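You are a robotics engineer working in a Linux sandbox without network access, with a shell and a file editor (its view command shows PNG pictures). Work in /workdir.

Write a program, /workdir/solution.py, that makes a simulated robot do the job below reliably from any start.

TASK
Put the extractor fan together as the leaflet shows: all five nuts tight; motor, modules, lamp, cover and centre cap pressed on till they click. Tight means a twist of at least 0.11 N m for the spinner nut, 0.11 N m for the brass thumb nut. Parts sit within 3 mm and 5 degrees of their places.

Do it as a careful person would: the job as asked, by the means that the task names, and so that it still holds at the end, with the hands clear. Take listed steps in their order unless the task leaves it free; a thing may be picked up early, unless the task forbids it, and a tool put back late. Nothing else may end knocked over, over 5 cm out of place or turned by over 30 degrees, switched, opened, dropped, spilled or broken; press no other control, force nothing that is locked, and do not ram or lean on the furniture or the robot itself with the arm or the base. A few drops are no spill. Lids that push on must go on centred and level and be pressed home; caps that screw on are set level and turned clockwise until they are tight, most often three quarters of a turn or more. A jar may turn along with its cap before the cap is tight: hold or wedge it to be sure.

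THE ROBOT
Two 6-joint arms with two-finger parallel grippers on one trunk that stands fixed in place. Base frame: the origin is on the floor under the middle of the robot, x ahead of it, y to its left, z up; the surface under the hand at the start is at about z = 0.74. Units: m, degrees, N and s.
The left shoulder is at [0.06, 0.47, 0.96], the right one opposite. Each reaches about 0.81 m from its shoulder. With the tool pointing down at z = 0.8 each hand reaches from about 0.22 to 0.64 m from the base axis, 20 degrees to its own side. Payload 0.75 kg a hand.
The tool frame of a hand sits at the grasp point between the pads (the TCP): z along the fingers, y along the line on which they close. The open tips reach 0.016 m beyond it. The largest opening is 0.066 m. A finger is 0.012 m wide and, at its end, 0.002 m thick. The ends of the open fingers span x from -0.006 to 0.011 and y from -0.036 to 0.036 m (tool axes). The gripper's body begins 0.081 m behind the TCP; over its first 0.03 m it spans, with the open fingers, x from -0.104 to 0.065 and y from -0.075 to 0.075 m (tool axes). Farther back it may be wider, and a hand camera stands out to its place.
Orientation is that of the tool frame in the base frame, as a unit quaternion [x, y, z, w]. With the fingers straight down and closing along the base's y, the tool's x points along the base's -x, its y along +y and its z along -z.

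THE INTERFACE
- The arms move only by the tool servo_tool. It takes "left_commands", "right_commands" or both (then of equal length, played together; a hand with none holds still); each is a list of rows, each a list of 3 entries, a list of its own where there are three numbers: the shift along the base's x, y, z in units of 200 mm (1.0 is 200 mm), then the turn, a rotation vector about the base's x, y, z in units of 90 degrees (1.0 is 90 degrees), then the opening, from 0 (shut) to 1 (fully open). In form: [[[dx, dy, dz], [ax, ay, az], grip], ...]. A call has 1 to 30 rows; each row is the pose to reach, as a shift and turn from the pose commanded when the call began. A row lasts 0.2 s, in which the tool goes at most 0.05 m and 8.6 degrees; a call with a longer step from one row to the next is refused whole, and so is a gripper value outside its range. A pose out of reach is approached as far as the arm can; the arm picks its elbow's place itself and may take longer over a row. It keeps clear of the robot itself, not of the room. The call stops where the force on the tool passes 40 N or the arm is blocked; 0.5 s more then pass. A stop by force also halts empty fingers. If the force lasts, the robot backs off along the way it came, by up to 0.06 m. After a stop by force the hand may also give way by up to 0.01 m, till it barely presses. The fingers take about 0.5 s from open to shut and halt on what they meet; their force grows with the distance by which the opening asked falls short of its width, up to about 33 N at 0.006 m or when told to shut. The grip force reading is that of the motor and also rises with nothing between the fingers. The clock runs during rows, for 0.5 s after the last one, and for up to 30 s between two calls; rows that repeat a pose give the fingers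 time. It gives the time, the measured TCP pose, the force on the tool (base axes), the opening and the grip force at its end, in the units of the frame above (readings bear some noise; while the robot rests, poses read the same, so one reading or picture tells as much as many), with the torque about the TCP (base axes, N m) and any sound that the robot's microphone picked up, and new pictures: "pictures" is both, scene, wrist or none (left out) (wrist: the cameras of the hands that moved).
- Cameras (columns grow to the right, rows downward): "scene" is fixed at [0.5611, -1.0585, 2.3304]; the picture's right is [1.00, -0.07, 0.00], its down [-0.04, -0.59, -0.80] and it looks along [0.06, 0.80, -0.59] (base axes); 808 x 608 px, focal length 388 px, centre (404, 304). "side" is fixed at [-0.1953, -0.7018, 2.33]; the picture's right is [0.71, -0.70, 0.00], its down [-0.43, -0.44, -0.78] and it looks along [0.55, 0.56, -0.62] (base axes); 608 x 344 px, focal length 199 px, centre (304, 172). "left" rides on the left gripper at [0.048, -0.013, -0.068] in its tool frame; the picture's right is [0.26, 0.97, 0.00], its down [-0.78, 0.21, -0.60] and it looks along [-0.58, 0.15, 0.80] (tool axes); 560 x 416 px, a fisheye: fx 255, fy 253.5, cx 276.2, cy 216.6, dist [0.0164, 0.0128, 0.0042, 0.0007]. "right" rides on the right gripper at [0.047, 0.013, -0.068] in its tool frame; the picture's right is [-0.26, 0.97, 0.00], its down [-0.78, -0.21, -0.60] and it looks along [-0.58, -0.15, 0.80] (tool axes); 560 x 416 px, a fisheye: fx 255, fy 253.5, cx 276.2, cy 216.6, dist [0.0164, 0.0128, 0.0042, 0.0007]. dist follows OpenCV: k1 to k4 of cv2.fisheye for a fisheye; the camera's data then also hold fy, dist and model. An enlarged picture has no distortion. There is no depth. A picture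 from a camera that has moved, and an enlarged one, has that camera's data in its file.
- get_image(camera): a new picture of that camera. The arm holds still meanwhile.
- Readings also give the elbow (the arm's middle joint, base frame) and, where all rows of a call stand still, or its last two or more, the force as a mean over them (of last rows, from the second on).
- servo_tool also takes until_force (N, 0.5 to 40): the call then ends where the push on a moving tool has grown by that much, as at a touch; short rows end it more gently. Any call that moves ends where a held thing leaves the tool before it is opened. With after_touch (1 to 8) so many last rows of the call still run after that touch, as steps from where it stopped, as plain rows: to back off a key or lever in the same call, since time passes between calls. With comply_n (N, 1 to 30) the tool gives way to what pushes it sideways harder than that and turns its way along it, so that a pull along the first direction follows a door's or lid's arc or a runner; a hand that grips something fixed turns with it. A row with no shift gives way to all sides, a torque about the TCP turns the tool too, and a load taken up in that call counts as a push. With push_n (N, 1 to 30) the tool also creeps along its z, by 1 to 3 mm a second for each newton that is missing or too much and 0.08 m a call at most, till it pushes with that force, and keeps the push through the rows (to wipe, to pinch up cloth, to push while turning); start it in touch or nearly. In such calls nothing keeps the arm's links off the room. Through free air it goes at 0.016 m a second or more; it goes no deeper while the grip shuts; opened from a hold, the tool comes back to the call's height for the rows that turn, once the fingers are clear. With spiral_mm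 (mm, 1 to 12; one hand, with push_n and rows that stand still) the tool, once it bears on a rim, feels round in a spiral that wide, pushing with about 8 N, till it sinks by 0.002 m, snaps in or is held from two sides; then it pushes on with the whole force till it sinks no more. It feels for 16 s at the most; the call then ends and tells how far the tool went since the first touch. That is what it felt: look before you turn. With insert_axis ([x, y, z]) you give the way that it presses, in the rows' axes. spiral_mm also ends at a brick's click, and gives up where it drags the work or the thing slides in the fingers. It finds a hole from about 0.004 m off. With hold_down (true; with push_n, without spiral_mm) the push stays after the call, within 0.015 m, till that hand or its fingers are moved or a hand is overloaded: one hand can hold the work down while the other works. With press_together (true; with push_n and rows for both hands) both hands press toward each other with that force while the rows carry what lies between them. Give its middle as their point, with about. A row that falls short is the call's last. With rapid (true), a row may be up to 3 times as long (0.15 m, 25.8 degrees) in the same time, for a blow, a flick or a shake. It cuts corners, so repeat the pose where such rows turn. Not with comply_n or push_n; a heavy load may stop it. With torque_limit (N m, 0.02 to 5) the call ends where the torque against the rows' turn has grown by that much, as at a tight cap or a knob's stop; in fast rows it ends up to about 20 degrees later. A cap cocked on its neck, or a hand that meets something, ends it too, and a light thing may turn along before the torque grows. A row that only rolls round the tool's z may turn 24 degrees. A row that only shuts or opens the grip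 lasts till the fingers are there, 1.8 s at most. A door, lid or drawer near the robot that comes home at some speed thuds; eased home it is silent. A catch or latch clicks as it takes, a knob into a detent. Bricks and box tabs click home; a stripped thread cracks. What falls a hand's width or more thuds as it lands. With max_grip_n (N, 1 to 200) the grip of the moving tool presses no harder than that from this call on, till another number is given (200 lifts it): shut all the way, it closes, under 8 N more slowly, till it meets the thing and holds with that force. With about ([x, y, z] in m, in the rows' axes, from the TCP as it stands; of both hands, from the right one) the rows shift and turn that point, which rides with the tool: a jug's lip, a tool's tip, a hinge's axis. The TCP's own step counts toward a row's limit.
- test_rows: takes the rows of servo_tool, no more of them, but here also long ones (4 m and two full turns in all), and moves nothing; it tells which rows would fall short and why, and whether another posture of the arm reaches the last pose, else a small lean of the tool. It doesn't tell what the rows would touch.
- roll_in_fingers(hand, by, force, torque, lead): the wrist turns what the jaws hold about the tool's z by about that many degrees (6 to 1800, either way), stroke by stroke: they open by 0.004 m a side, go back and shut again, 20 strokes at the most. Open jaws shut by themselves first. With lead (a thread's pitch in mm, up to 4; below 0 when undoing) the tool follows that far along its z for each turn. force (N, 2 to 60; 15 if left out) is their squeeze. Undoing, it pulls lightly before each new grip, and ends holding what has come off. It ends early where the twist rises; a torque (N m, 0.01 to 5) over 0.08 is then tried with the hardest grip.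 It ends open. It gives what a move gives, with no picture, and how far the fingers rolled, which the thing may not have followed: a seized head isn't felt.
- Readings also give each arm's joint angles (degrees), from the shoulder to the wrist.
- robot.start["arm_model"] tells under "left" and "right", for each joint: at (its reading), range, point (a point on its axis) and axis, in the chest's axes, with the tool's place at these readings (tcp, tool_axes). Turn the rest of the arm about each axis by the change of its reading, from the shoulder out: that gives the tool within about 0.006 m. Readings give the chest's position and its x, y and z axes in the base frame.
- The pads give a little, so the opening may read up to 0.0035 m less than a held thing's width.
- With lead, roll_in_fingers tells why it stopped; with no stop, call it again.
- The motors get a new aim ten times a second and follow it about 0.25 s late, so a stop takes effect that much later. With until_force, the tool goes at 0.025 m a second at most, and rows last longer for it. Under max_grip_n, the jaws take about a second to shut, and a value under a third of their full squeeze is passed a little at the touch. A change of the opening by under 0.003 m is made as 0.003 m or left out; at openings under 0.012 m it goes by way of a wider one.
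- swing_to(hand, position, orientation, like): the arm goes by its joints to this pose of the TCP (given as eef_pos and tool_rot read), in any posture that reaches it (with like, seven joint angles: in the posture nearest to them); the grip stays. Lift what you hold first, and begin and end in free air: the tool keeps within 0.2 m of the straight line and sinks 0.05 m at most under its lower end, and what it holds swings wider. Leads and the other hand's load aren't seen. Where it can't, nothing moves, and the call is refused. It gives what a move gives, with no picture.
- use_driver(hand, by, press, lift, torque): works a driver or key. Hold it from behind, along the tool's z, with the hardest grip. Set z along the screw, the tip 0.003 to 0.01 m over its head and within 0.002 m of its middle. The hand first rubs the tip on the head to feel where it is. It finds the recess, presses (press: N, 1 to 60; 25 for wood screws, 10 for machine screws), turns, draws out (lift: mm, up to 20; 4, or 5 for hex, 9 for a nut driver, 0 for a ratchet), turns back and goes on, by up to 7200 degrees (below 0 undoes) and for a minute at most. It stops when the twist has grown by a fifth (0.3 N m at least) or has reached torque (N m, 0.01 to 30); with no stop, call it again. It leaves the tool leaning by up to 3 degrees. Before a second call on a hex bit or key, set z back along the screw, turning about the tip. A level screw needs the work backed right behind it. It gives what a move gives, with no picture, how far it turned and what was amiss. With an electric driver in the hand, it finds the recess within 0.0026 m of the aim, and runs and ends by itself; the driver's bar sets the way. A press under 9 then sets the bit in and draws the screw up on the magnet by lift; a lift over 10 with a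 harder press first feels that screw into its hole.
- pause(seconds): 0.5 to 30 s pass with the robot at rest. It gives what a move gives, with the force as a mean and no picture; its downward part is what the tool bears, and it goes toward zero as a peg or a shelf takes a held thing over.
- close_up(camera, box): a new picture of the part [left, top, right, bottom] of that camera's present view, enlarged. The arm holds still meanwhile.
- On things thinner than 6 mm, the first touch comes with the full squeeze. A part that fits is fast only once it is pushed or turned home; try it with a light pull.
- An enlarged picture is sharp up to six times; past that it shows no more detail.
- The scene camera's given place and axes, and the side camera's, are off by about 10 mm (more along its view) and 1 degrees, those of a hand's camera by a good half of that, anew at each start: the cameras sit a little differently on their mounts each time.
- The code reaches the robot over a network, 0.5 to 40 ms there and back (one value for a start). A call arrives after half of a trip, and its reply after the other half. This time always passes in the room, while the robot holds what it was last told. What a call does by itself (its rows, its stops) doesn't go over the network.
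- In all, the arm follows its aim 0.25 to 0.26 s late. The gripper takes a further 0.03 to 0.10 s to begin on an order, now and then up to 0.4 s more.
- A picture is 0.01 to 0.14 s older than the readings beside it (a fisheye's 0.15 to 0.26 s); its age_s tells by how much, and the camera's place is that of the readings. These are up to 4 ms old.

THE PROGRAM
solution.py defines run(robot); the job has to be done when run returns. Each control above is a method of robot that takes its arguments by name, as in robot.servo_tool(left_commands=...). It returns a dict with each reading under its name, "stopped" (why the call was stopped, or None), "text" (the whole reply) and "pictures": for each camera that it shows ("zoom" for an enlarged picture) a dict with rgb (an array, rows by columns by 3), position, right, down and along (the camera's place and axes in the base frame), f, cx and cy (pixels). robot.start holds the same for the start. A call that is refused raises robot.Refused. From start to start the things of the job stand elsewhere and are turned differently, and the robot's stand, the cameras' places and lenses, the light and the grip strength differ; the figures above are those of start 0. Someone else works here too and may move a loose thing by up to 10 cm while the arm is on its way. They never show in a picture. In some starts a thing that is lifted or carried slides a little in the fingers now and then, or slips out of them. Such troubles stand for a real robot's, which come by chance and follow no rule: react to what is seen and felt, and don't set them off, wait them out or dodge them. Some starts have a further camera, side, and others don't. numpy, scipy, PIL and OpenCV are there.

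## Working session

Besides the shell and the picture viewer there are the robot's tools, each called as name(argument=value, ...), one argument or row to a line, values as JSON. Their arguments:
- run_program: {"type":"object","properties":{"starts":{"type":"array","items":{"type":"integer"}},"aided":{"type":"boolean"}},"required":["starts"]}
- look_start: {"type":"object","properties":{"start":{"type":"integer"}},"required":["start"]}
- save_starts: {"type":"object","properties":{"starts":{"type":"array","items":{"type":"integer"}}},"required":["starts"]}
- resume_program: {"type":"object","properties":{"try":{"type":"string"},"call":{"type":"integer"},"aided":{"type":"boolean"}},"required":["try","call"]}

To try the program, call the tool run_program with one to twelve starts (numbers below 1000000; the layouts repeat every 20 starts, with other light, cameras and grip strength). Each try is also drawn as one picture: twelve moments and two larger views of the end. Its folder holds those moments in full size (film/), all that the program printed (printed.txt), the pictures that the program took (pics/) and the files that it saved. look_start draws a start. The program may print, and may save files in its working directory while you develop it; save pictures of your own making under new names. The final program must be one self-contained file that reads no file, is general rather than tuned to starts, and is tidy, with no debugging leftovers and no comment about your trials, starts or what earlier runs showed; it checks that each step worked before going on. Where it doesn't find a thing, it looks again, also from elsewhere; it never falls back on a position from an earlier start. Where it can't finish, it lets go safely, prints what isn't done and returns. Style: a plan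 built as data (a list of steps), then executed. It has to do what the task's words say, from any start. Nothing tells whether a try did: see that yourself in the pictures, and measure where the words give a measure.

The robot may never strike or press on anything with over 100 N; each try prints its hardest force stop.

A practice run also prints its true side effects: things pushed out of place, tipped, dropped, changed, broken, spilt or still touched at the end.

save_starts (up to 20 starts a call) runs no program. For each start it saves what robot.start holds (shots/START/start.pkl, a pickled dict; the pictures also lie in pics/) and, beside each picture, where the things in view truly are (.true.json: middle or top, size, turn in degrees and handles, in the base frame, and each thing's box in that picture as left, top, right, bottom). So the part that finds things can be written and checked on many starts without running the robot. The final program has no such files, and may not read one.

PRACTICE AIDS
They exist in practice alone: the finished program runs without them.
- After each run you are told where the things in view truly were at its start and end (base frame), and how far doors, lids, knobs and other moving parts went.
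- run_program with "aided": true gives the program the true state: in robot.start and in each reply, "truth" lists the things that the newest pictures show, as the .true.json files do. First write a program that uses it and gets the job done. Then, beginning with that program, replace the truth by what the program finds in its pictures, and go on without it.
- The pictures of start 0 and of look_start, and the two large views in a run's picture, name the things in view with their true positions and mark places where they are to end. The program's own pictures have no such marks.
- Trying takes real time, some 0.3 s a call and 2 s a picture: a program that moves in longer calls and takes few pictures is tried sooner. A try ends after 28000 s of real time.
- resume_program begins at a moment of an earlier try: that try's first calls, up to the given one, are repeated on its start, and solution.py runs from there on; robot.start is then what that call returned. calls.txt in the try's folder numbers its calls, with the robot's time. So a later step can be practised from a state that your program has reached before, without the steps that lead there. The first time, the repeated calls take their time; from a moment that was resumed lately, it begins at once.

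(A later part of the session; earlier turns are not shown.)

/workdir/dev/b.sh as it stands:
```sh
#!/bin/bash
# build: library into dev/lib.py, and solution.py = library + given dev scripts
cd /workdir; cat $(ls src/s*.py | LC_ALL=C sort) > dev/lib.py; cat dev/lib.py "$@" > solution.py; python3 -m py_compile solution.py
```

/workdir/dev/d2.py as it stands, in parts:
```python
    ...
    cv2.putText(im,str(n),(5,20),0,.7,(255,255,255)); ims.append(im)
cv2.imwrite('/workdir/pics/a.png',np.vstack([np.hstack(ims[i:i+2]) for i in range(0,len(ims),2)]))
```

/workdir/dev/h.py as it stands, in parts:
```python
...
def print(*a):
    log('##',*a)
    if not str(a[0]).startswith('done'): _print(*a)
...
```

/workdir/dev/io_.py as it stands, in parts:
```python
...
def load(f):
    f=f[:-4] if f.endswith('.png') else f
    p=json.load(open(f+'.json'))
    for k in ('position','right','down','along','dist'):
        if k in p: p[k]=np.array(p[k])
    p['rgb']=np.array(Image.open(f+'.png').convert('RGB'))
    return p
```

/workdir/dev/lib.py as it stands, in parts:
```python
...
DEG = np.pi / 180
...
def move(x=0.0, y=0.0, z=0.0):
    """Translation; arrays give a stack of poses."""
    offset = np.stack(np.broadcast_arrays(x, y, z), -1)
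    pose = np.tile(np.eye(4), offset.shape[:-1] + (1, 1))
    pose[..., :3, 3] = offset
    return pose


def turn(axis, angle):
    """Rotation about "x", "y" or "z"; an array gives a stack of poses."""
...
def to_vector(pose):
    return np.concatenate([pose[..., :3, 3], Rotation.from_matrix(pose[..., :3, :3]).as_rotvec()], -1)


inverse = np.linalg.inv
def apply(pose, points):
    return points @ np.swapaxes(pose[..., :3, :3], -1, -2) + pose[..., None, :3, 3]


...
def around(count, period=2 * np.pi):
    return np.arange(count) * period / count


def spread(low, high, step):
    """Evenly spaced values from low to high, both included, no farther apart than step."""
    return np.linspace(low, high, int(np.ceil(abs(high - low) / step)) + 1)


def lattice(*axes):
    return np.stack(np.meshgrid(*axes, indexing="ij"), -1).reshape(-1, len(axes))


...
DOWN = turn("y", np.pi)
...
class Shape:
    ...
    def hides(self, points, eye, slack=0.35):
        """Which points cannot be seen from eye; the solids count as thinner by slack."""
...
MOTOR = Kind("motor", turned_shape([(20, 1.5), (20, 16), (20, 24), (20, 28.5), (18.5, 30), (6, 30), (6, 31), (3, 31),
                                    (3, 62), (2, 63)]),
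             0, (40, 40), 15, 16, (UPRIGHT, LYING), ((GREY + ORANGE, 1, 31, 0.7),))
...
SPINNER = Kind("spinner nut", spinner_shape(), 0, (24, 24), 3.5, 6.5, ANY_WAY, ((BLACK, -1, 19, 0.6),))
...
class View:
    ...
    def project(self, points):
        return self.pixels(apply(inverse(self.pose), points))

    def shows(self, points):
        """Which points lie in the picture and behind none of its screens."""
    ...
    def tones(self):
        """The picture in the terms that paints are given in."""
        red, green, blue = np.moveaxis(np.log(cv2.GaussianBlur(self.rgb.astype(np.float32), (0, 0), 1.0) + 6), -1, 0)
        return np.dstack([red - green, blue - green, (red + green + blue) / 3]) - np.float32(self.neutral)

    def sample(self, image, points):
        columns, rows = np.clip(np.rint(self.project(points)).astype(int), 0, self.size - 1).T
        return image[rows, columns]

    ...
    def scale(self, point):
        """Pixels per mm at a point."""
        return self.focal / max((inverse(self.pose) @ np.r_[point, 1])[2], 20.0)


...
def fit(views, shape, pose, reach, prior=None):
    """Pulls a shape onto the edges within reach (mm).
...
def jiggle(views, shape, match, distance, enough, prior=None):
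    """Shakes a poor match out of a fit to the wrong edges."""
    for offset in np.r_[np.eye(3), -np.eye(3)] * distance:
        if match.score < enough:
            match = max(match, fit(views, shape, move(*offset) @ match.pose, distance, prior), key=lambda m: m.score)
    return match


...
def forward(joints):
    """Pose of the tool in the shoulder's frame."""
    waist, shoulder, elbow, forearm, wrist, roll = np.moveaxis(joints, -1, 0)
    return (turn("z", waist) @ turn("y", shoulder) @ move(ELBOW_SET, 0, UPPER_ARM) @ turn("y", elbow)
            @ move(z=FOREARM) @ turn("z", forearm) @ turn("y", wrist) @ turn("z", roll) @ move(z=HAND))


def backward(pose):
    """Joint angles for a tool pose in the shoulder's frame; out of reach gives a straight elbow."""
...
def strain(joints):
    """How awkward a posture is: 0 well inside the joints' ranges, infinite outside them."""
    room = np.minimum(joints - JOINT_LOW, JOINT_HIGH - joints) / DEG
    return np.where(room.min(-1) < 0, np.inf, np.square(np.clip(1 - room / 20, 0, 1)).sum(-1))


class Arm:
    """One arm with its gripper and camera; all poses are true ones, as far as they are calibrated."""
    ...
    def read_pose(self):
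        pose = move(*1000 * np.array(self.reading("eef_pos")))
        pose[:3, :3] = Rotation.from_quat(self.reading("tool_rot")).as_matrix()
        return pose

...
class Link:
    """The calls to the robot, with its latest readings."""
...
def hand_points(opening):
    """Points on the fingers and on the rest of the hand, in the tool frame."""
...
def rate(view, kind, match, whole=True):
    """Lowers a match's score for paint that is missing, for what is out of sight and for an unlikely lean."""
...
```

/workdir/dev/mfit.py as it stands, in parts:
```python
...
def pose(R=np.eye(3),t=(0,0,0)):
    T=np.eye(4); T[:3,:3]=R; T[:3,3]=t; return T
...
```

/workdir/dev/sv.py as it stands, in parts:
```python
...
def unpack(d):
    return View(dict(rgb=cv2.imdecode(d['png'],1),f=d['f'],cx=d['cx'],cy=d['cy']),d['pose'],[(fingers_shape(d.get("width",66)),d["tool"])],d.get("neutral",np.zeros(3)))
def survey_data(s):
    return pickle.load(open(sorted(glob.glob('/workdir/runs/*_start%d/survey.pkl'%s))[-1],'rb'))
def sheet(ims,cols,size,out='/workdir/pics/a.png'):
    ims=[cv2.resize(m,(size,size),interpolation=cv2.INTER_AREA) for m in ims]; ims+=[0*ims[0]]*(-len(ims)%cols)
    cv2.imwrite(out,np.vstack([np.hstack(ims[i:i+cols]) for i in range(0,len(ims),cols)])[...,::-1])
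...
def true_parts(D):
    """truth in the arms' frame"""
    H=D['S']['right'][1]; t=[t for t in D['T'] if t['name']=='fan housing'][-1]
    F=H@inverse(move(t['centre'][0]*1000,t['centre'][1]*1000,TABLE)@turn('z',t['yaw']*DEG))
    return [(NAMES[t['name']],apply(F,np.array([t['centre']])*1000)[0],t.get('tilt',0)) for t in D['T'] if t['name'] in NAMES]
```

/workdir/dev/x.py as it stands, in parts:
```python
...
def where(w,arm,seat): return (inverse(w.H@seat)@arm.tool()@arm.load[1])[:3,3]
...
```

```bash
cd /workdir; cut -c1-170 runs/047_start0/log.txt | head -120
```

```text
 410  670 == 16 tighten thumb nut 2 (real 1049 s, cpu 1)
 410  670   hold left pitch 52 lean 38 w 20.0 relay [335.2 220.  748.8] L0 h120 0.7s
 412  675   loose thumb nut 0.55 (other way 0.52) [458.3 158.3 748.8] L90 h173 moved [ 0.3  2.  -1.1]
 412  675   hold left pitch 52 lean 38 w 20.0 relay [335.2 220.  748.8] L0 h120 0.7s
 414  677   loose thumb nut 0.56 (other way 0.55) [458.  157.8 749.6] L90 h-7 moved [-0.3 -0.6  0.8]
 414  677   hold left pitch 52 lean 38 w 20.0 relay [335.2 220.  748.8] L0 h120 0.8s
 419  683    settle True [-0.  -0.1 -0.4] F 5.8 n 4
 420  685   grab miss [-0.7 -0.2 -0.3] w 18.9
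 428  698    descend [-1.   2.   0.3] F 15.8/11.3 n 6
 430  701   hold left pitch 0 lean 0 w 20.0  0.1s
 432  706   loose thumb nut 0.63 (other way 0.56) [336.6 218.8 749.2] L0 h120 moved [0.5 0.9 0.5]
 432  706   hold left pitch 0 lean 0 w 20.0  0.1s
 437  712    settle True [-0.1 -0.1 -1.2] F 5.0 n 4
 438  713   grab miss [-0.1 -0.5 -0.2] w 18.4
 440  716   housing 0.62 [ 0.1 -0.8 -0. ] [-0.  -0.  -0.3]
 440  716   held 0.63 [ 0.4  0.1 20.5] L0.2 slid [-0.1  0.1  0.8] [-0.1 -0.2  0. ] w 18.4
 444  720    settle True [-0.2  0.  -2.1] F 3.4 n 3
 454  729    descend [ 0.1 -0.4  0.3] F 12.6/9.9 n 10
 454  729   inserted [ 0.   0.4 -0.3] L0 h-0
 457  734    roll False 159 [ 1.2  1.1 -0.6] F 6.7 w 18.1
 462  744    roll False 159 [1.5 1.  0.5] F 1.6 w 18.1
 467  756    roll False 159 [1.2 0.9 1.5] F 6.1 w 18.6
 472  767    roll False 160 [1.2 0.6 1.4] F 4.0 w 18.1
 477  778    roll False 159 [1.7 0.8 1.1] F 5.4 w 18.1
 482  789    roll False 160 [1.9 1.  1.4] F 2.3 w 18.6
 487  800    roll False 159 [2.1 0.9 0.4] F 4.0 w 18.1
 492  810    roll False 159 [2.4 1.4 1.2] F 7.3 w 18.1
 497  822    roll False 159 [2.4 0.9 1.3] F 7.3 w 18.1
 502  835    roll False 159 [2.6 1.6 1.1] F 2.6 w 18.1
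 507  845    roll False 159 [1.6 0.3 1.3] F 7.2 w 18.4
 512  857    roll False 160 [2.9 1.6 1.2] F 1.5 w 18.1
 517  868    roll False 159 [2.3 1.  1. ] F 8.8 w 18.1
 522  879    roll False 159 [1.7 1.  1. ] F 7.7 w 18.1
 526  885 ## thumb nut: the thumb nut did not get tight; trying again
 530  894   housing 0.58 [-0.8 -1.9  0.1] [ 0.  -0.  -2.6]
 532  897   housing 0.62 [ 0.1  0.3 -0.1] [-0.   0.  -0.1]
 532  897   seated 0.63 [0.8 0.1 0.2] L1 h-0
 537  906    settle True [ 0.2 -0.8  0.8] F 2.6 n 3
 538  908   grab miss [-0.7  0.   1.1] w 18.6
 540  913    roll False 159 [ 1.9  4.  -6. ] F 9.6 w 18.1
 543  919 ## thumb nut: the thumb nut was not there to be gripped again; trying again
 547  928   housing 0.65 [ 0.9 10.6  0.2] [-0.1 -0.  -7.9]
 549  931   housing 0.56 [ 0.5 -0.2 -0.2] [ 0.1 -0.   0.4]
 549  931   seated 0.63 [0.4 0.1 0.8] L1 h0
 554  940    settle True [ 0.5 -0.6  1.9] F 4.1 n 3
 555  941   grab miss [ 0.4 -0.4  2. ] w 18.4
 557  948    roll False 160 [ 1.2  0.9 -4.8] F 10.4 w 18.1
 562  960    roll False 159 [ 0.7 -0.7 -2.6] F 4.7 w 18.1
 567  971    roll False 159 [ 1.   0.9 -0.9] F 1.2 w 18.1
 572  981    roll False 159 [ 0.7  0.6 -0.6] F 2.6 w 18.1
 577  992    roll False 159 [1.2 1.2 0.5] F 6.8 w 18.1
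 582 1003    roll False 160 [1.5 2.  0.6] F 5.9 w 18.1
 587 1013    roll False 159 [1.9 1.9 0.5] F 5.5 w 18.1
 592 1024    roll False 160 [ 1.6  1.4 -0.1] F 7.3 w 18.1
 597 1034    roll False 159 [1.4 1.7 0.2] F 5.0 w 18.4
 602 1046    roll False 159 [1.9 1.6 0.3] F 10.1 w 18.1
 607 1056    roll False 159 [2.  1.1 1.3] F 4.8 w 18.1
 612 1068    roll False 159 [ 0.8  0.4 -1.2] F 0.8 w 18.1
 617 1078    roll False 159 [ 1.3  0.7 -0.8] F 6.7 w 18.1
 622 1088    roll False 159 [0.8 0.5 0.6] F 6.7 w 18.1
 626 1095 ## thumb nut: the thumb nut did not get tight; trying again
 630 1104   housing 0.65 [-1.5 -1.2  0.2] [-0.   0.  -2.2]
 632 1106   housing 0.59 [ 0.1 -0.1 -0.2] [ 0.  -0.   0.4]
 632 1106   seated 0.62 [0.4 0.1 0.6] L0 h0
 636 1114    settle True [ 0.  -0.7  1. ] F 4.1 n 2
 637 1116   grab miss [ 0.  -0.8  1.2] w 18.6
 639 1120    > servo_tool  stopped in row 14 (left hand): the torque grew by the amount asked; the commanded pose is now the measured one
 640 1121    roll True 155 [ 0.4  2.2 -5.8] F 1.3 w 18.1
 643 1126 ## thumb nut: the thumb nut was not there to be gripped again; trying again
 647 1136   housing 0.65 [ 3.1 13.5  0.2] [-0.1  0.  -9. ]
 649 1140   housing 0.55 [ 0.1 -0.3 -0.1] [ 0.1 -0.   0.3]
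 649 1140   seated 0.65 [0.2 0.  0.6] L0 h0
 654 1148    settle True [ 0.2 -0.8  0.5] F 0.4 n 3
 655 1150   grab miss [ 0.4 -0.3  1.2] w 18.6
 657 1156    roll False 160 [ 0.6 -0.1 -4.8] F 3.0 w 18.9
 662 1166    roll False 159 [ 1.4  0.9 -2.8] F 1.0 w 18.9
 667 1178    roll False 159 [ 0.9  0.7 -1.7] F 1.9 w 18.1
 672 1190    roll False 160 [1.7 3.2 0.8] F 1.8 w 18.1
 677 1201    roll False 159 [ 1.7  2.  -0.2] F 7.0 w 18.1
 682 1214    roll False 159 [ 1.7  2.3 -1.1] F 6.8 w 18.1
 687 1224    roll False 159 [ 2.   1.2 -1.7] F 4.7 w 18.1
 692 1236    roll False 159 [2.3 3.7 1.5] F 11.8 w 18.1
 697 1247    roll False 159 [ 2.2  2.5 -0.4] F 5.3 w 18.1
 702 1258    roll False 160 [ 2.1  2.2 -0.1] F 3.0 w 18.1
 707 1270    roll False 159 [ 1.7  0.7 -1.5] F 7.3 w 18.1
 712 1282    roll False 160 [ 1.6  2.2 -0.4] F 1.1 w 18.1
 717 1292    roll False 159 [ 1.6  2.2 -0.2] F 4.1 w 18.1
 722 1302    roll False 159 [1.7 2.5 0.1] F 5.5 w 18.1
 726 1309 ## thumb nut: the thumb nut did not get tight; trying again
 730 1318   housing 0.65 [-0.7  0.7  0.2] [-0.  -0.  -2.5]
 732 1321   housing 0.55 [ 0.5 -0.  -0.2] [0.  0.  0.5]
 732 1321   seated 0.67 [0.6 0.3 0.3] L0 h-0
 736 1328    settle False [ 1.1 -2.   1.5] F -0.2 n 2
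 737 1330   grab miss [ 0.2 -1.2  2.1] w 18.9
 739 1336    > servo_tool  stopped in row 14 (left hand): the torque grew by the amount asked; the commanded pose is now the measured one
 740 1337    roll True 156 [-1.  -0.7 -6.5] F -3.4 w 18.1
 743 1343 ## thumb nut: the thumb nut was not there to be gripped again; trying again
 747 1352   housing 0.63 [-15.2  13.4   0.2] [-0.1 -0.   3. ]
 749 1356   housing 0.57 [ 0.6  0.3 -0.2] [0.1 0.  0.4]
 749 1356   seated 0.62 [-0.5 -0.3  0.2] L0 h0
 754 1364    settle False [ 0.2 -1.5  2.6] F 2.9 n 3
 755 1365   grab miss [-0.2 -1.6  2.7] w 18.6
 757 1371    roll False 159 [ 0.8  1.1 -5.1] F 9.8 w 18.1
 762 1382    roll False 160 [1.2 1.  0.5] F 2.3 w 18.1
 767 1392    roll False 159 [1.4 1.3 2.2] F 2.7 w 18.1
 772 1405    roll False 159 [1.2 2.  1.1] F 4.4 w 18.1
 775 1411 ## thumb nut: the thumb nut was not there to be gripped again; trying again
 779 1420   housing 0.64 [-0.6  0.5  0.2] [-0.1  0.  -1.2]
 781 1423   housing 0.55 [ 0.3  0.3 -0.2] [ 0.1 -0.   0.4]
 781 1423   seated 0.65 [0.6 0.3 0.4] L0 h-0
 781 1423 ## thumb nut: the left hand has no free way; trying again
 783 1426 ## tighten thumb nut 2: the thumb nut could not be fitted
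 783 1426 == 16 tighten thumb nut 2 (real 3007 s, cpu 14)
 785 1428   housing 0.66 [-0.6 -0.3  0.2] [-0.1  0.  -0.4]
 787 1431   housing 0.56 [ 0.5 -0.  -0.2] [ 0.1 -0.   0.4]
 787 1431   seated 0.65 [0.4 0.1 0.6] L1 h0
 787 1431 ## thumb nut: the left hand has no free way; trying again
 791 1436   housing 0.65 [ 0.  -0.4  0.2] [-0.1  0.  -0.5]
 793 1438   housing 0.56 [ 0.   0.8 -0.2] [ 0.1 -0.   0.5]
 793 1438   seated 0.62 [0.6 0.3 0.2] L0 h-0
```

```bash
cd /workdir; cat > dev/v.py <<'E'
"""v.py cols size crop file... : sheet of saved views"""
import sys,pickle,cv2,numpy as np
cols,size,crop=int(sys.argv[1]),int(sys.argv[2]),float(sys.argv[3]); ims=[]
for f in sys.argv[4:]:
    im=cv2.imdecode(pickle.load(open(f,'rb'))['png'],1)[...,::-1] if f.endswith('pkl') else cv2.imread(f)
    h=im.shape[0]; a=int(h*(1-crop)/2); im=cv2.resize(im[a:h-a,a:h-a],(size,size),interpolation=cv2.INTER_CUBIC)
    if im.mean()<90: im=np.clip(255*(im/255.)**.65,0,255).astype(np.uint8)
    cv2.putText(im,f.split('/')[-2][:3]+f.split('start')[-1][:-4]+' %d'%h,(3,14),0,.45,(255,0,255)); ims.append(im)
ims+=[0*ims[0]]*(-len(ims)%cols)
cv2.imwrite('/workdir/pics/a.png',np.vstack([np.hstack(ims[i:i+cols]) for i in range(0,len(ims),cols)]))
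E
rm -f pics/a.png; python3 dev/v.py 4 380 0.5 runs/047_start0/v_04{12,14,32}.pkl runs/047_start0/v_0532.pkl runs/046_start0/v_0{412,414,351,410}.pkl runs/046_start1/v_0{384,460,524,585}.pkl
```

```text
(no output)
```

View /workdir/pics/a.png

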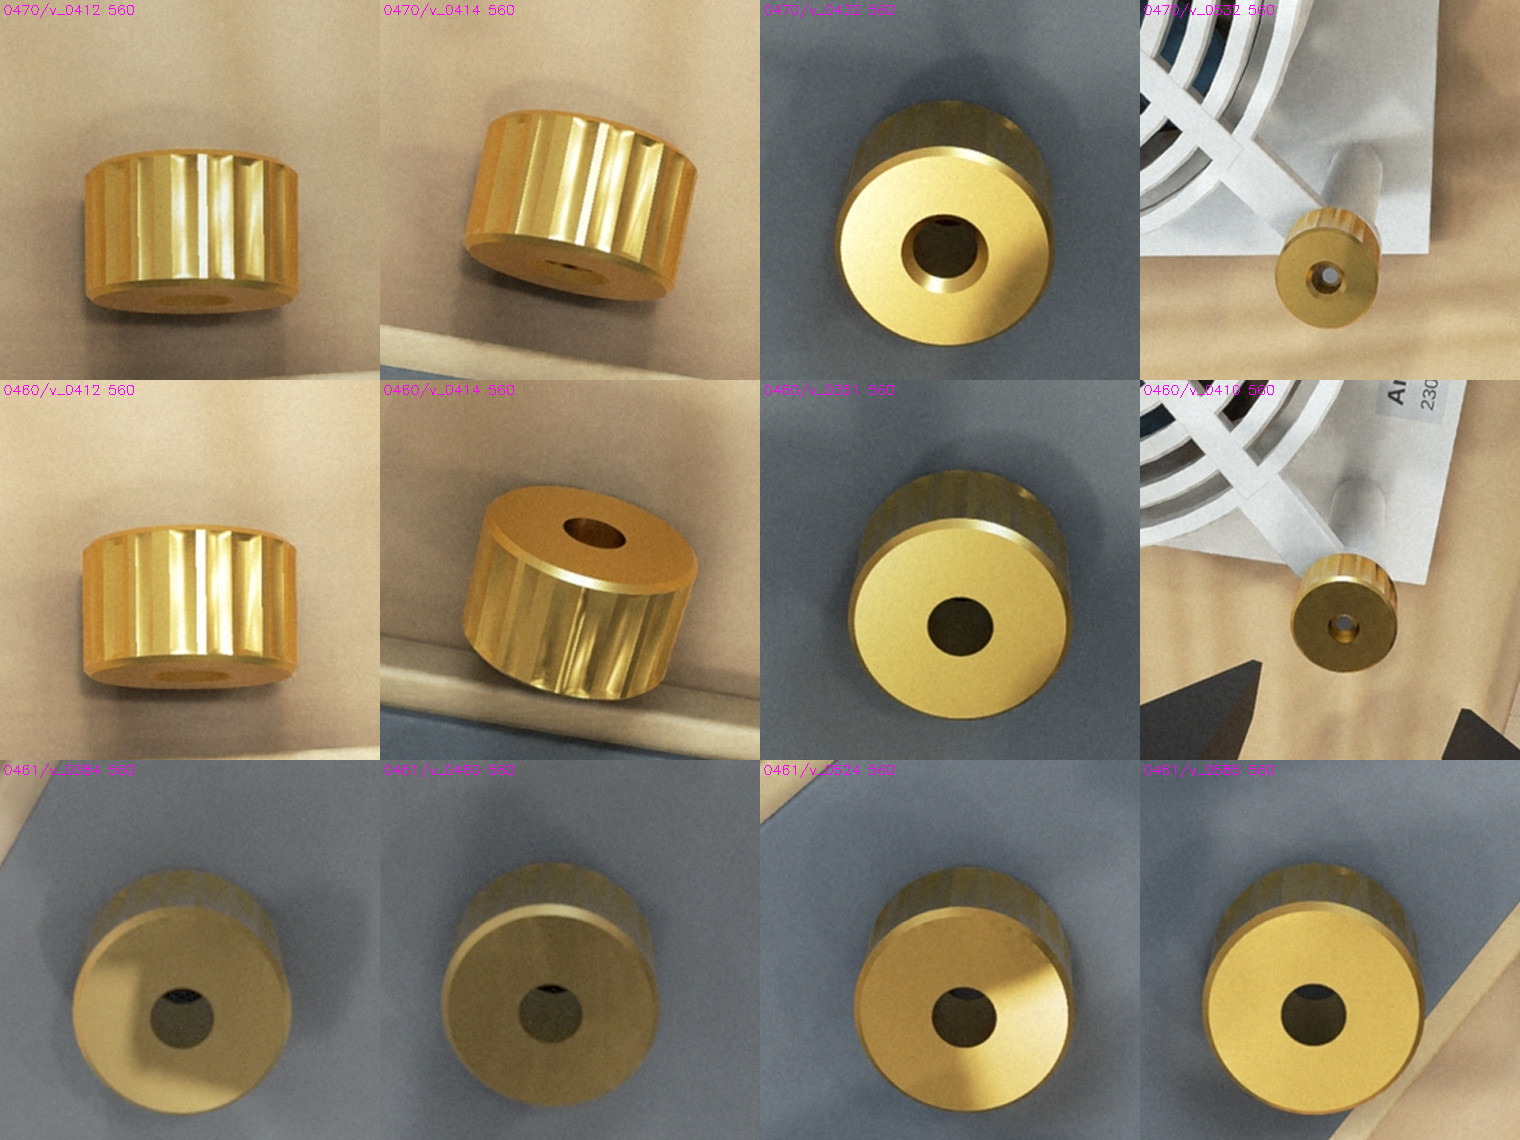

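```bash
cd /workdir; cat > dev/e24.py <<'E'

def run(robot):
    import pickle
    link=Link(robot); arm=Arm(link,'left'); rng=np.random.default_rng(0); out=[]
    def test(q):
        o=arm.read_pose(); p=arm.shoulder@forward(q)
        row=[((p[:3,3]-o[:3,3])/200).tolist(),(to_vector(p@inverse(o))[3:]/(90*DEG)).tolist(),1]
        return robot.test_rows(left_commands=[row])['text']
    print(test(np.array([-74.8,34.6,121.4,82.2,43.1,-146.3])*DEG))
    print(test(np.array([-79.3,29.3,123.6,75.6,45.7,-142.8])*DEG))
    print(test(np.array([-53.6,31.6,106.,1.8,40.7,-54.6])*DEG))
    while len(out)<400:
        p=move(rng.uniform(230,380),rng.uniform(-80,620),rng.uniform(750,900))@turn('z',rng.uniform(-2,2))@turn('y',-rng.uniform(.3,1))@turn('z',rng.uniform(0,7))@DOWN
        q=backward(inverse(arm.shoulder)@p)
        if np.isfinite(strain(q)) and abs(q[5])<2: out.append((q,p,test(q)))
    pickle.dump(out,open('probe.pkl','wb'))
E
dev/b.sh dev/e24.py
```

```text
(no output)
```

run_program(
  starts=[0],
)

```text
start 0: the program ran to its end; ended at 2 s after 403 calls; force stops 0; side effects: none; picture: runs/048_start0/film.png
truly, at the start (base frame, m): fan housing middle [0.442, -0.027, 0.779], turned -2.0 degrees; impeller middle [0.349, 0.444, 0.761], turned 164.0 degrees; fan grille middle [0.486, 0.338, 0.761], turned 177.0 degrees; fan motor middle [0.321, 0.216, 0.78], turned -125.0 degrees; spinner nut middle [0.534, 0.189, 0.758], turned 126.0 degrees; timer module middle [0.4, -0.192, 0.764], turned 178.0 degrees; humidity sensor middle [0.322, -0.421, 0.764], turned -19.0 degrees; pilot lamp middle [0.528, -0.367, 0.761], turned 161.0 degrees; terminal cover middle [0.381, -0.351, 0.767], turned -99.0 degrees; brass thumb nut middle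 [0.354, 0.291, 0.755], turned 48.0 degrees; brass thumb nut middle [0.468, 0.169, 0.75], turned 173.0 degrees; brass thumb nut middle [0.531, -0.23, 0.755], turned 30.0 degrees; brass thumb nut middle [0.577, -0.34, 0.755], turned -90.0 degrees; brass centre cap middle [0.303, -0.175, 0.752], turned 33.0 degrees; fan fittings board middle [0.433, -0.327, 0.744], turned -93.0 degrees; fan parts board middle [0.435, 0.319, 0.744], turned -93.0 degrees
truly, at the end (base frame, m): fan housing middle [0.442, -0.027, 0.779], turned -2.0 degrees; impeller middle [0.349, 0.444, 0.761], turned 164.0 degrees; fan grille middle [0.486, 0.338, 0.761], turned 177.0 degrees; fan motor middle [0.321, 0.216, 0.78], turned -125.0 degrees; spinner nut middle [0.534, 0.189, 0.758], turned 126.0 degrees; timer module middle [0.4, -0.192, 0.764], turned 178.0 degrees; humidity sensor middle [0.322, -0.421, 0.764], turned -19.0 degrees; pilot lamp middle [0.528, -0.367, 0.761], turned 161.0 degrees; terminal cover middle [0.381, -0.351, 0.767], turned -99.0 degrees; brass thumb nut middle [0.354, 0.291, 0.755], turned 48.0 degrees; brass thumb nut middle [0.468, 0.169, 0.75], turned 173.0 degrees; brass thumb nut middle [0.531, -0.23, 0.755], turned 30.0 degrees; brass thumb nut middle [0.577, -0.34, 0.755], turned -90.0 degrees; brass centre cap middle [0.303, -0.175, 0.752], turned 33.0 degrees; fan fittings board middle [0.433, -0.327, 0.744], turned -93.0 degrees; fan parts board middle [0.435, 0.319, 0.744], turned -93.0 degrees
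every row is in reach
left hand would fall short: row 1 (row 1: the arm would meet the robot's body; short by 0.027 m and 4.0 degrees; no clear posture reaches the last pose from here; it does with the tool turned by [-14.0, 21.0, -16.0] degrees about the base axes)
every row is in reach
```

```bash
cd /workdir/dev; cat > d4.py <<'E'
from lib import *
import pickle,re,collections
np.set_printoptions(precision=0,suppress=True,linewidth=200)
D=pickle.load(open('/workdir/runs/048_start0/probe.pkl','rb'))
print(collections.Counter(re.sub(r'[-\d.]+','',t)[:75] for q,p,t in D))
sh=move(60,470,960)
rows=[]
for q,p,t in D:
    w=(p@move(z=-200))[:3,3]; e=(sh@turn('z',q[0])@turn('y',q[1])@move(60,0,300))[:3,3]
    if 'every' not in t: rows.append((w[0],w[1],w[2],*e,*(q/DEG),t[48:90]))
for r in sorted(rows)[::max(1,len(rows)//25)]: print(np.array(r[:-1]),r[-1])
ok=np.array([(p@move(z=-200))[:3,3] for q,p,t in D if 'every' in t]); print(ok[np.argsort(ok[:,0])][:25].T)
E
python3 d4.py
```

```text
Counter({'every row is in reach': 330, 'left hand would fall short: row  (row : joint  at its end ( is at the shoul': 35, "left hand would fall short: row  (row : the arm would meet the robot's body": 28, 'left hand would fall short: row  (row : the arm would meet the other arm; s': 5, "left hand would fall short: row  (row : the arm can't take that pose from t": 2})
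[  84.  164. 1009.   69.  352. 1242.  -86.   11.  129.   71.   56.   44.] 6 at its end (1 is at the shoulder); short
[  89.    8.  991.   74.  248. 1170.  -86.   35.   91.   61.   62.   93.] 6 at its end (1 is at the shoulder); short
[ 100.  199.  953.   82.  321. 1226.  -82.   18.  137.   78.   51.   13.] m would meet the robot's body; short by 0.
[ 109.  633.  950.   92.  579. 1244.   73.   10.  159.  -84.   39.   47.] m would meet the robot's body; short by 0.
[ 119.   98.  908.   96.  248. 1167.  -81.   36.  114.   55.   64.  112.] 6 at its end (1 is at the shoulder); short
[ 129.  177.  964.   95.  321. 1225.  -77.   19.  132.   53.   57.   57.] m would meet the robot's body; short by 0.
[ 132.   67.  889.  103.  227. 1141.  -80.   42.  105.   74.   47. -101.] m would meet the robot's body; short by 0.
[ 134.   64. 1032.   91.  299. 1212.  -80.   23.  104.   53.   36.   71.] 6 at its end (1 is at the shoulder); short
[ 143.  182.  983.   98.  339. 1234.  -74.   15.  132.   41.   79.  114.] 6 at its end (1 is at the shoulder); short
[ 147.  192.  945.  109.  312. 1217.  -73.   22.  134.   81.   44.   39.] 6 at its end (1 is at the shoulder); short
[ 154.  121.  938.  112.  277. 1191.  -75.   30.  118.   36.   49.  -60.] m would meet the robot's body; short by 0.
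[ 156.  708.  885.  139.  666. 1181.   68.   32.  139.  -67.   51.   40.] m would meet the robot's body; short by 0.
[ 158.  204.  952.  114.  324. 1223.  -70.   19.  135.  117.   28.   43.] 6 at its end (1 is at the shoulder); short
[ 162.  165.  992.  105.  336. 1231.  -72.   16.  127.   76.   48.   88.] 6 at its end (1 is at the shoulder); short
[ 166.  150.  969.  112.  312. 1216.  -72.   22.  124.   34.   58.   19.] m would meet the robot's body; short by 0.
[ 168.   47.  925.  119.  238. 1151.  -76.   40.   99.   32.   75.    8.] m would meet the robot's body; short by 0.
[ 176.   88.  882.  132.  233. 1140.  -73.   43.  107.  113.   31.   29.] 6 at its end (1 is at the shoulder); short
[ 179.  246.  920.  143.  314. 1210.  -62.   24.  141.   48.   40.   96.] 6 at its end (1 is at the shoulder); short
[ 181.  301.  938.  143.  354. 1231.  -54.   16.  151.   55.   51.  -63.] m would meet the robot's body; short by 0.
[ 184.  -87.  953.  123.  187. 1059.  -77.   60.   51.   34.  114.   -5.] m would meet the other arm; short by 0.125
[ 189.  350.  959.  134.  401. 1249.  -43.    8.  158.  120.   17.  -80.] m would meet the robot's body; short by 0.
[ 196.  673.  921.  157.  614. 1212.   56.   23.  143.  -47.   65.  -76.] m would meet the robot's body; short by 0.
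[ 199.  188.  911.  149.  288. 1189.  -64.   30.  128.   54.   54.   85.] 6 at its end (1 is at the shoulder); short
[ 204.  -53.  996.  131.  214. 1111.  -75.   49.   64.   56.   71.  113.] 6 at its end (1 is at the shoulder); short
[ 209.  237.  910.  164.  308. 1198.  -57.   28.  136.   38.   66.  -18.] m would meet the robot's body; short by 0.
[ 213.  136.  947.  142.  290. 1194.  -65.   29.  117.   25.   47.   65.] m would meet the robot's body; short by 0.
[ 214.  542.  907.  224.  547. 1206.   25.   25.  157.  -80.   52.  112.] m would meet the robot's body; short by 0.
[ 222.  -42. 1038.  136.  230. 1133.  -72.   44.   64.   32.   87.   99.] m would meet the other arm; short by 0.112
[ 225.  576. 1004.   97.  494. 1263.   33.   -3.  153.  -77.   36.  -96.] 6 at its end (1 is at the shoulder); short
[ 235.  192.  936.  161.  310. 1201.  -58.   27.  125.   38.   72.   66.] m would meet the robot's body; short by 0.
[ 238.  636.  900.  203.  603. 1196.   43.   28.  142.  -67.   59. -110.] 6 at its end (1 is at the shoulder); short
[ 247.  522.  938.  194.  507. 1233.   15.   16.  154. -127.   24.  -92.] m can't take that pose from this posture; 
[ 254.   82.  946.  162.  266. 1164.  -63.   37.  100.   37.   58.  100.] 6 at its end (1 is at the shoulder); short
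[ 255.  406.  883.  259.  404. 1183.  -18.   32.  149. -118.   50.  -90.] m can't take that pose from this posture; 
[ 276.  -69. 1011.  167.  204. 1068.  -68.   58.   43.   43.  105.   98.] 5 at its end (1 is at the shoulder); short
[[ 113.  119.  126.  132.  132.  136.  140.  146.  147.  148.  150.  159.  167.  167.  168.  168.  171.  171.  172.  178.  180.  181.  181.  183.  184.]
 [-100.   32.   15.  -34.   96.  245.   10.  296.  -53.  203.  -71.   23.  331.   87.  628.   55.  126.   38.  154.  348.   42.  305.   93.  118.  -88.]
 [ 985. 1017.  999.  986. 1025. 1055.  999.  989.  935. 1004.  913.  995.  980.  968.  973.  996. 1027. 1056. 1017.  987. 1029. 1045.  958.  973.  954.]]
```

```bash
cd /workdir/dev; cat > d4.py <<'E'
from lib import *
import pickle,re,collections
np.set_printoptions(precision=0,suppress=True,linewidth=200)
D=[d for d in pickle.load(open('/workdir/runs/048_start0/probe.pkl','rb')) if 'every' in d[2] or "robot's body" in d[2]]
P=np.array([d[1] for d in D]); bad=np.array(['every' not in d[2] for d in D])
def corners(x,y,z): return lattice(spread(*x,20),spread(*y,30),spread(*z,20))
for name,pts in (('lib',hand_points(66)[1]),('box',corners((-104,65),(-75,75),(-111,-81))),('box2',np.r_[corners((-104,65),(-75,75),(-111,-81)),corners((-40,40),(-40,40),(-200,-111))]),('box3',corners((-104,65),(-75,75),(-150,-81))),('axis',corners((0,0),(0,0),(-200,0))),('p',np.array([[-30,0,-120.]])),('p2',np.array([[0,0,-120.]]))):
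    W=apply(P,pts); best=[]
    for X in range(100,300,10):
        low=np.where(W[...,0]<X,W[...,2],2000).min(1)
        for Z in range(760,1000,10):
            pr=low<Z; best.append(((pr&~bad).sum()+4*(~pr&bad).sum(),(pr&~bad).sum(),(~pr&bad).sum(),X,Z))
    print(name,np.array(sorted(best)[:3]).tolist())
E
python3 d4.py; cd ..; ls runs/046_start0/film | tr '\n' ' '
```

```text
lib [[18, 14, 1, 180, 820], [20, 16, 1, 170, 830], [20, 16, 1, 190, 810]]
box [[22, 18, 1, 170, 830], [23, 23, 0, 180, 830], [25, 17, 2, 200, 810]]
box2 [[22, 18, 1, 170, 830], [23, 23, 0, 180, 830], [25, 17, 2, 200, 810]]
box3 [[25, 17, 2, 200, 810], [25, 25, 0, 180, 830], [26, 14, 3, 190, 810]]
axis [[34, 10, 6, 240, 850], [35, 15, 5, 240, 860], [35, 23, 3, 260, 840]]
p [[20, 8, 3, 240, 900], [21, 9, 3, 240, 910], [21, 21, 0, 260, 900]]
p2 [[27, 11, 4, 240, 910], [27, 15, 3, 250, 910], [28, 20, 2, 260, 910]]
00_0s.png 01_32s.png 02_70s.png 03_101s.png 04_135s.png 05_178s.png 06_237s.png 07_307s.png 08_394s.png 09_491s.png 10_647s.png 11_786s.png 
```

View /workdir/start0/pics/000_side.png

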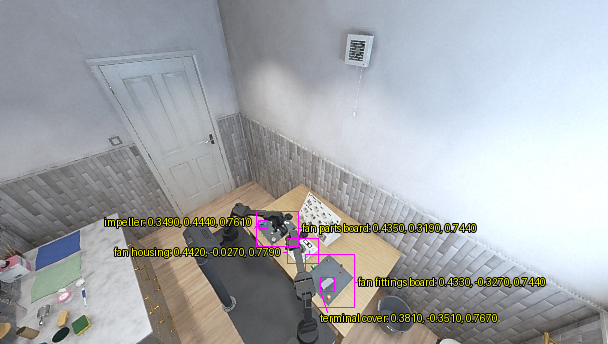

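```bash
cd /workdir/dev; cat > d5.py <<'E'
from sv import *
D=survey_data(10); print(D.keys()); ims=[]
p=[c for k,c,t in true_parts(D) if k is SPINNER][0]
for key,val in D.items():
    if isinstance(val,list) and val and isinstance(val[0],dict) and 'png' in val[0]:
        for d in val:
            v=unpack(d)
            if v.shows(p[None])[0]:
                x,y=v.project(p[None])[0]; r=int(22*v.scale(p)); print(v.scale(p))
                if min(x,y)>r: ims.append(v.rgb[int(y)-r:int(y)+r,int(x)-r:int(x)+r])
ld=lambda f:unpack(pickle.load(open('/workdir/runs/'+f+'.pkl','rb')))
ims=ims[:3]+[ld(f).rgb[140:420,140:420] for f in('046_start0/v_0164',)]
sheet([np.uint8(255*(m/255)**.6) for m in ims],4,350)
for f,pos in(('046_start1/v_0089',(309.5,209,749)),('046_start1/v_0109',(307.5,208.9,749)),('046_start0/v_0101',(312.6,213.3,749.2))):
    v=ld(f); m=jiggle([v],MOTOR.shape,fit([v],MOTOR.shape,move(*pos),3),2,1); t=v.tones(); print(f,m.pose[:3,3],m.score,rate(v,MOTOR,m).score,v.neutral)
    for r,z in((12,30),(20,20),(20,8),(3,45)):
        P=np.c_[r*np.cos(around(40)),r*np.sin(around(40)),np.full(40,z)]; P=P[~MOTOR.shape.hides(P,(inverse(m.pose)@v.pose)[:3,3])]; print('  ',z,np.percentile(v.sample(t,apply(m.pose,P)),[10,50,90],axis=0).T.round(2).tolist())
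    print('   mat',np.median(t[20:120,200:400].reshape(-1,3),0),np.median(t[200:400,30:100].reshape(-1,3),0))
E
rm -f ../pics/a.png; python3 d5.py
```

```text
dict_keys(['V', 'T', 'S'])
0.9990749091649727
0.806264245549165
1.4415814917698138
0.9579896568073049
046_start1/v_0089 [307.41 208.93 749.1 ] 0.4285352523641016 0.4285352523641016 [-0.05  0.04  4.64]
   30 [[0.04, 0.05, 0.05], [-0.02, -0.01, -0.0], [-0.19, -0.02, 0.09]]
   20 [[0.06, 0.27, 0.38], [-0.21, -0.12, -0.01], [-0.79, -0.67, -0.5]]
   8 [[-0.02, 0.0, 0.05], [-0.03, -0.0, 0.02], [-0.61, -0.53, -0.48]]
   45 [[0.02, 0.05, 0.07], [-0.05, -0.01, 0.01], [-0.51, -0.17, 0.05]]
   mat [-0.    0.   -0.24] [ 0.   -0.   -0.18]
046_start1/v_0109 [307.54 208.87 749.01] 0.41584335107076287 0.41584335107076287 [-0.05  0.04  4.64]
   30 [[0.04, 0.05, 0.06], [-0.03, -0.02, -0.0], [-0.25, -0.19, -0.11]]
   20 [[0.04, 0.27, 0.39], [-0.23, -0.12, -0.03], [-0.78, -0.67, -0.41]]
   8 [[-0.02, -0.0, 0.04], [-0.02, 0.0, 0.03], [-0.6, -0.53, -0.43]]
   45 [[0.03, 0.05, 0.08], [-0.05, -0.02, 0.01], [-0.4, -0.16, -0.02]]
   mat [-0.01  0.01 -0.22] [ 0.01 -0.   -0.26]
046_start0/v_0101 [312.58 213.28 749.18] 0.6117381872955172 0.6117381872955172 [-0.06  0.01  4.92]
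   30 [[0.03, 0.04, 0.04], [-0.02, -0.01, 0.0], [0.32, 0.43, 0.53]]
   20 [[0.06, 0.28, 0.4], [-0.22, -0.12, -0.04], [-0.98, -0.77, -0.35]]
   8 [[-0.03, -0.0, 0.03], [-0.03, 0.01, 0.02], [-0.71, -0.61, -0.42]]
   45 [[0.03, 0.05, 0.08], [-0.05, -0.03, 0.0], [-0.3, 0.0, 0.27]]
   mat [ 0.   -0.01 -0.34] [ 0.17 -0.26  0.23]
```

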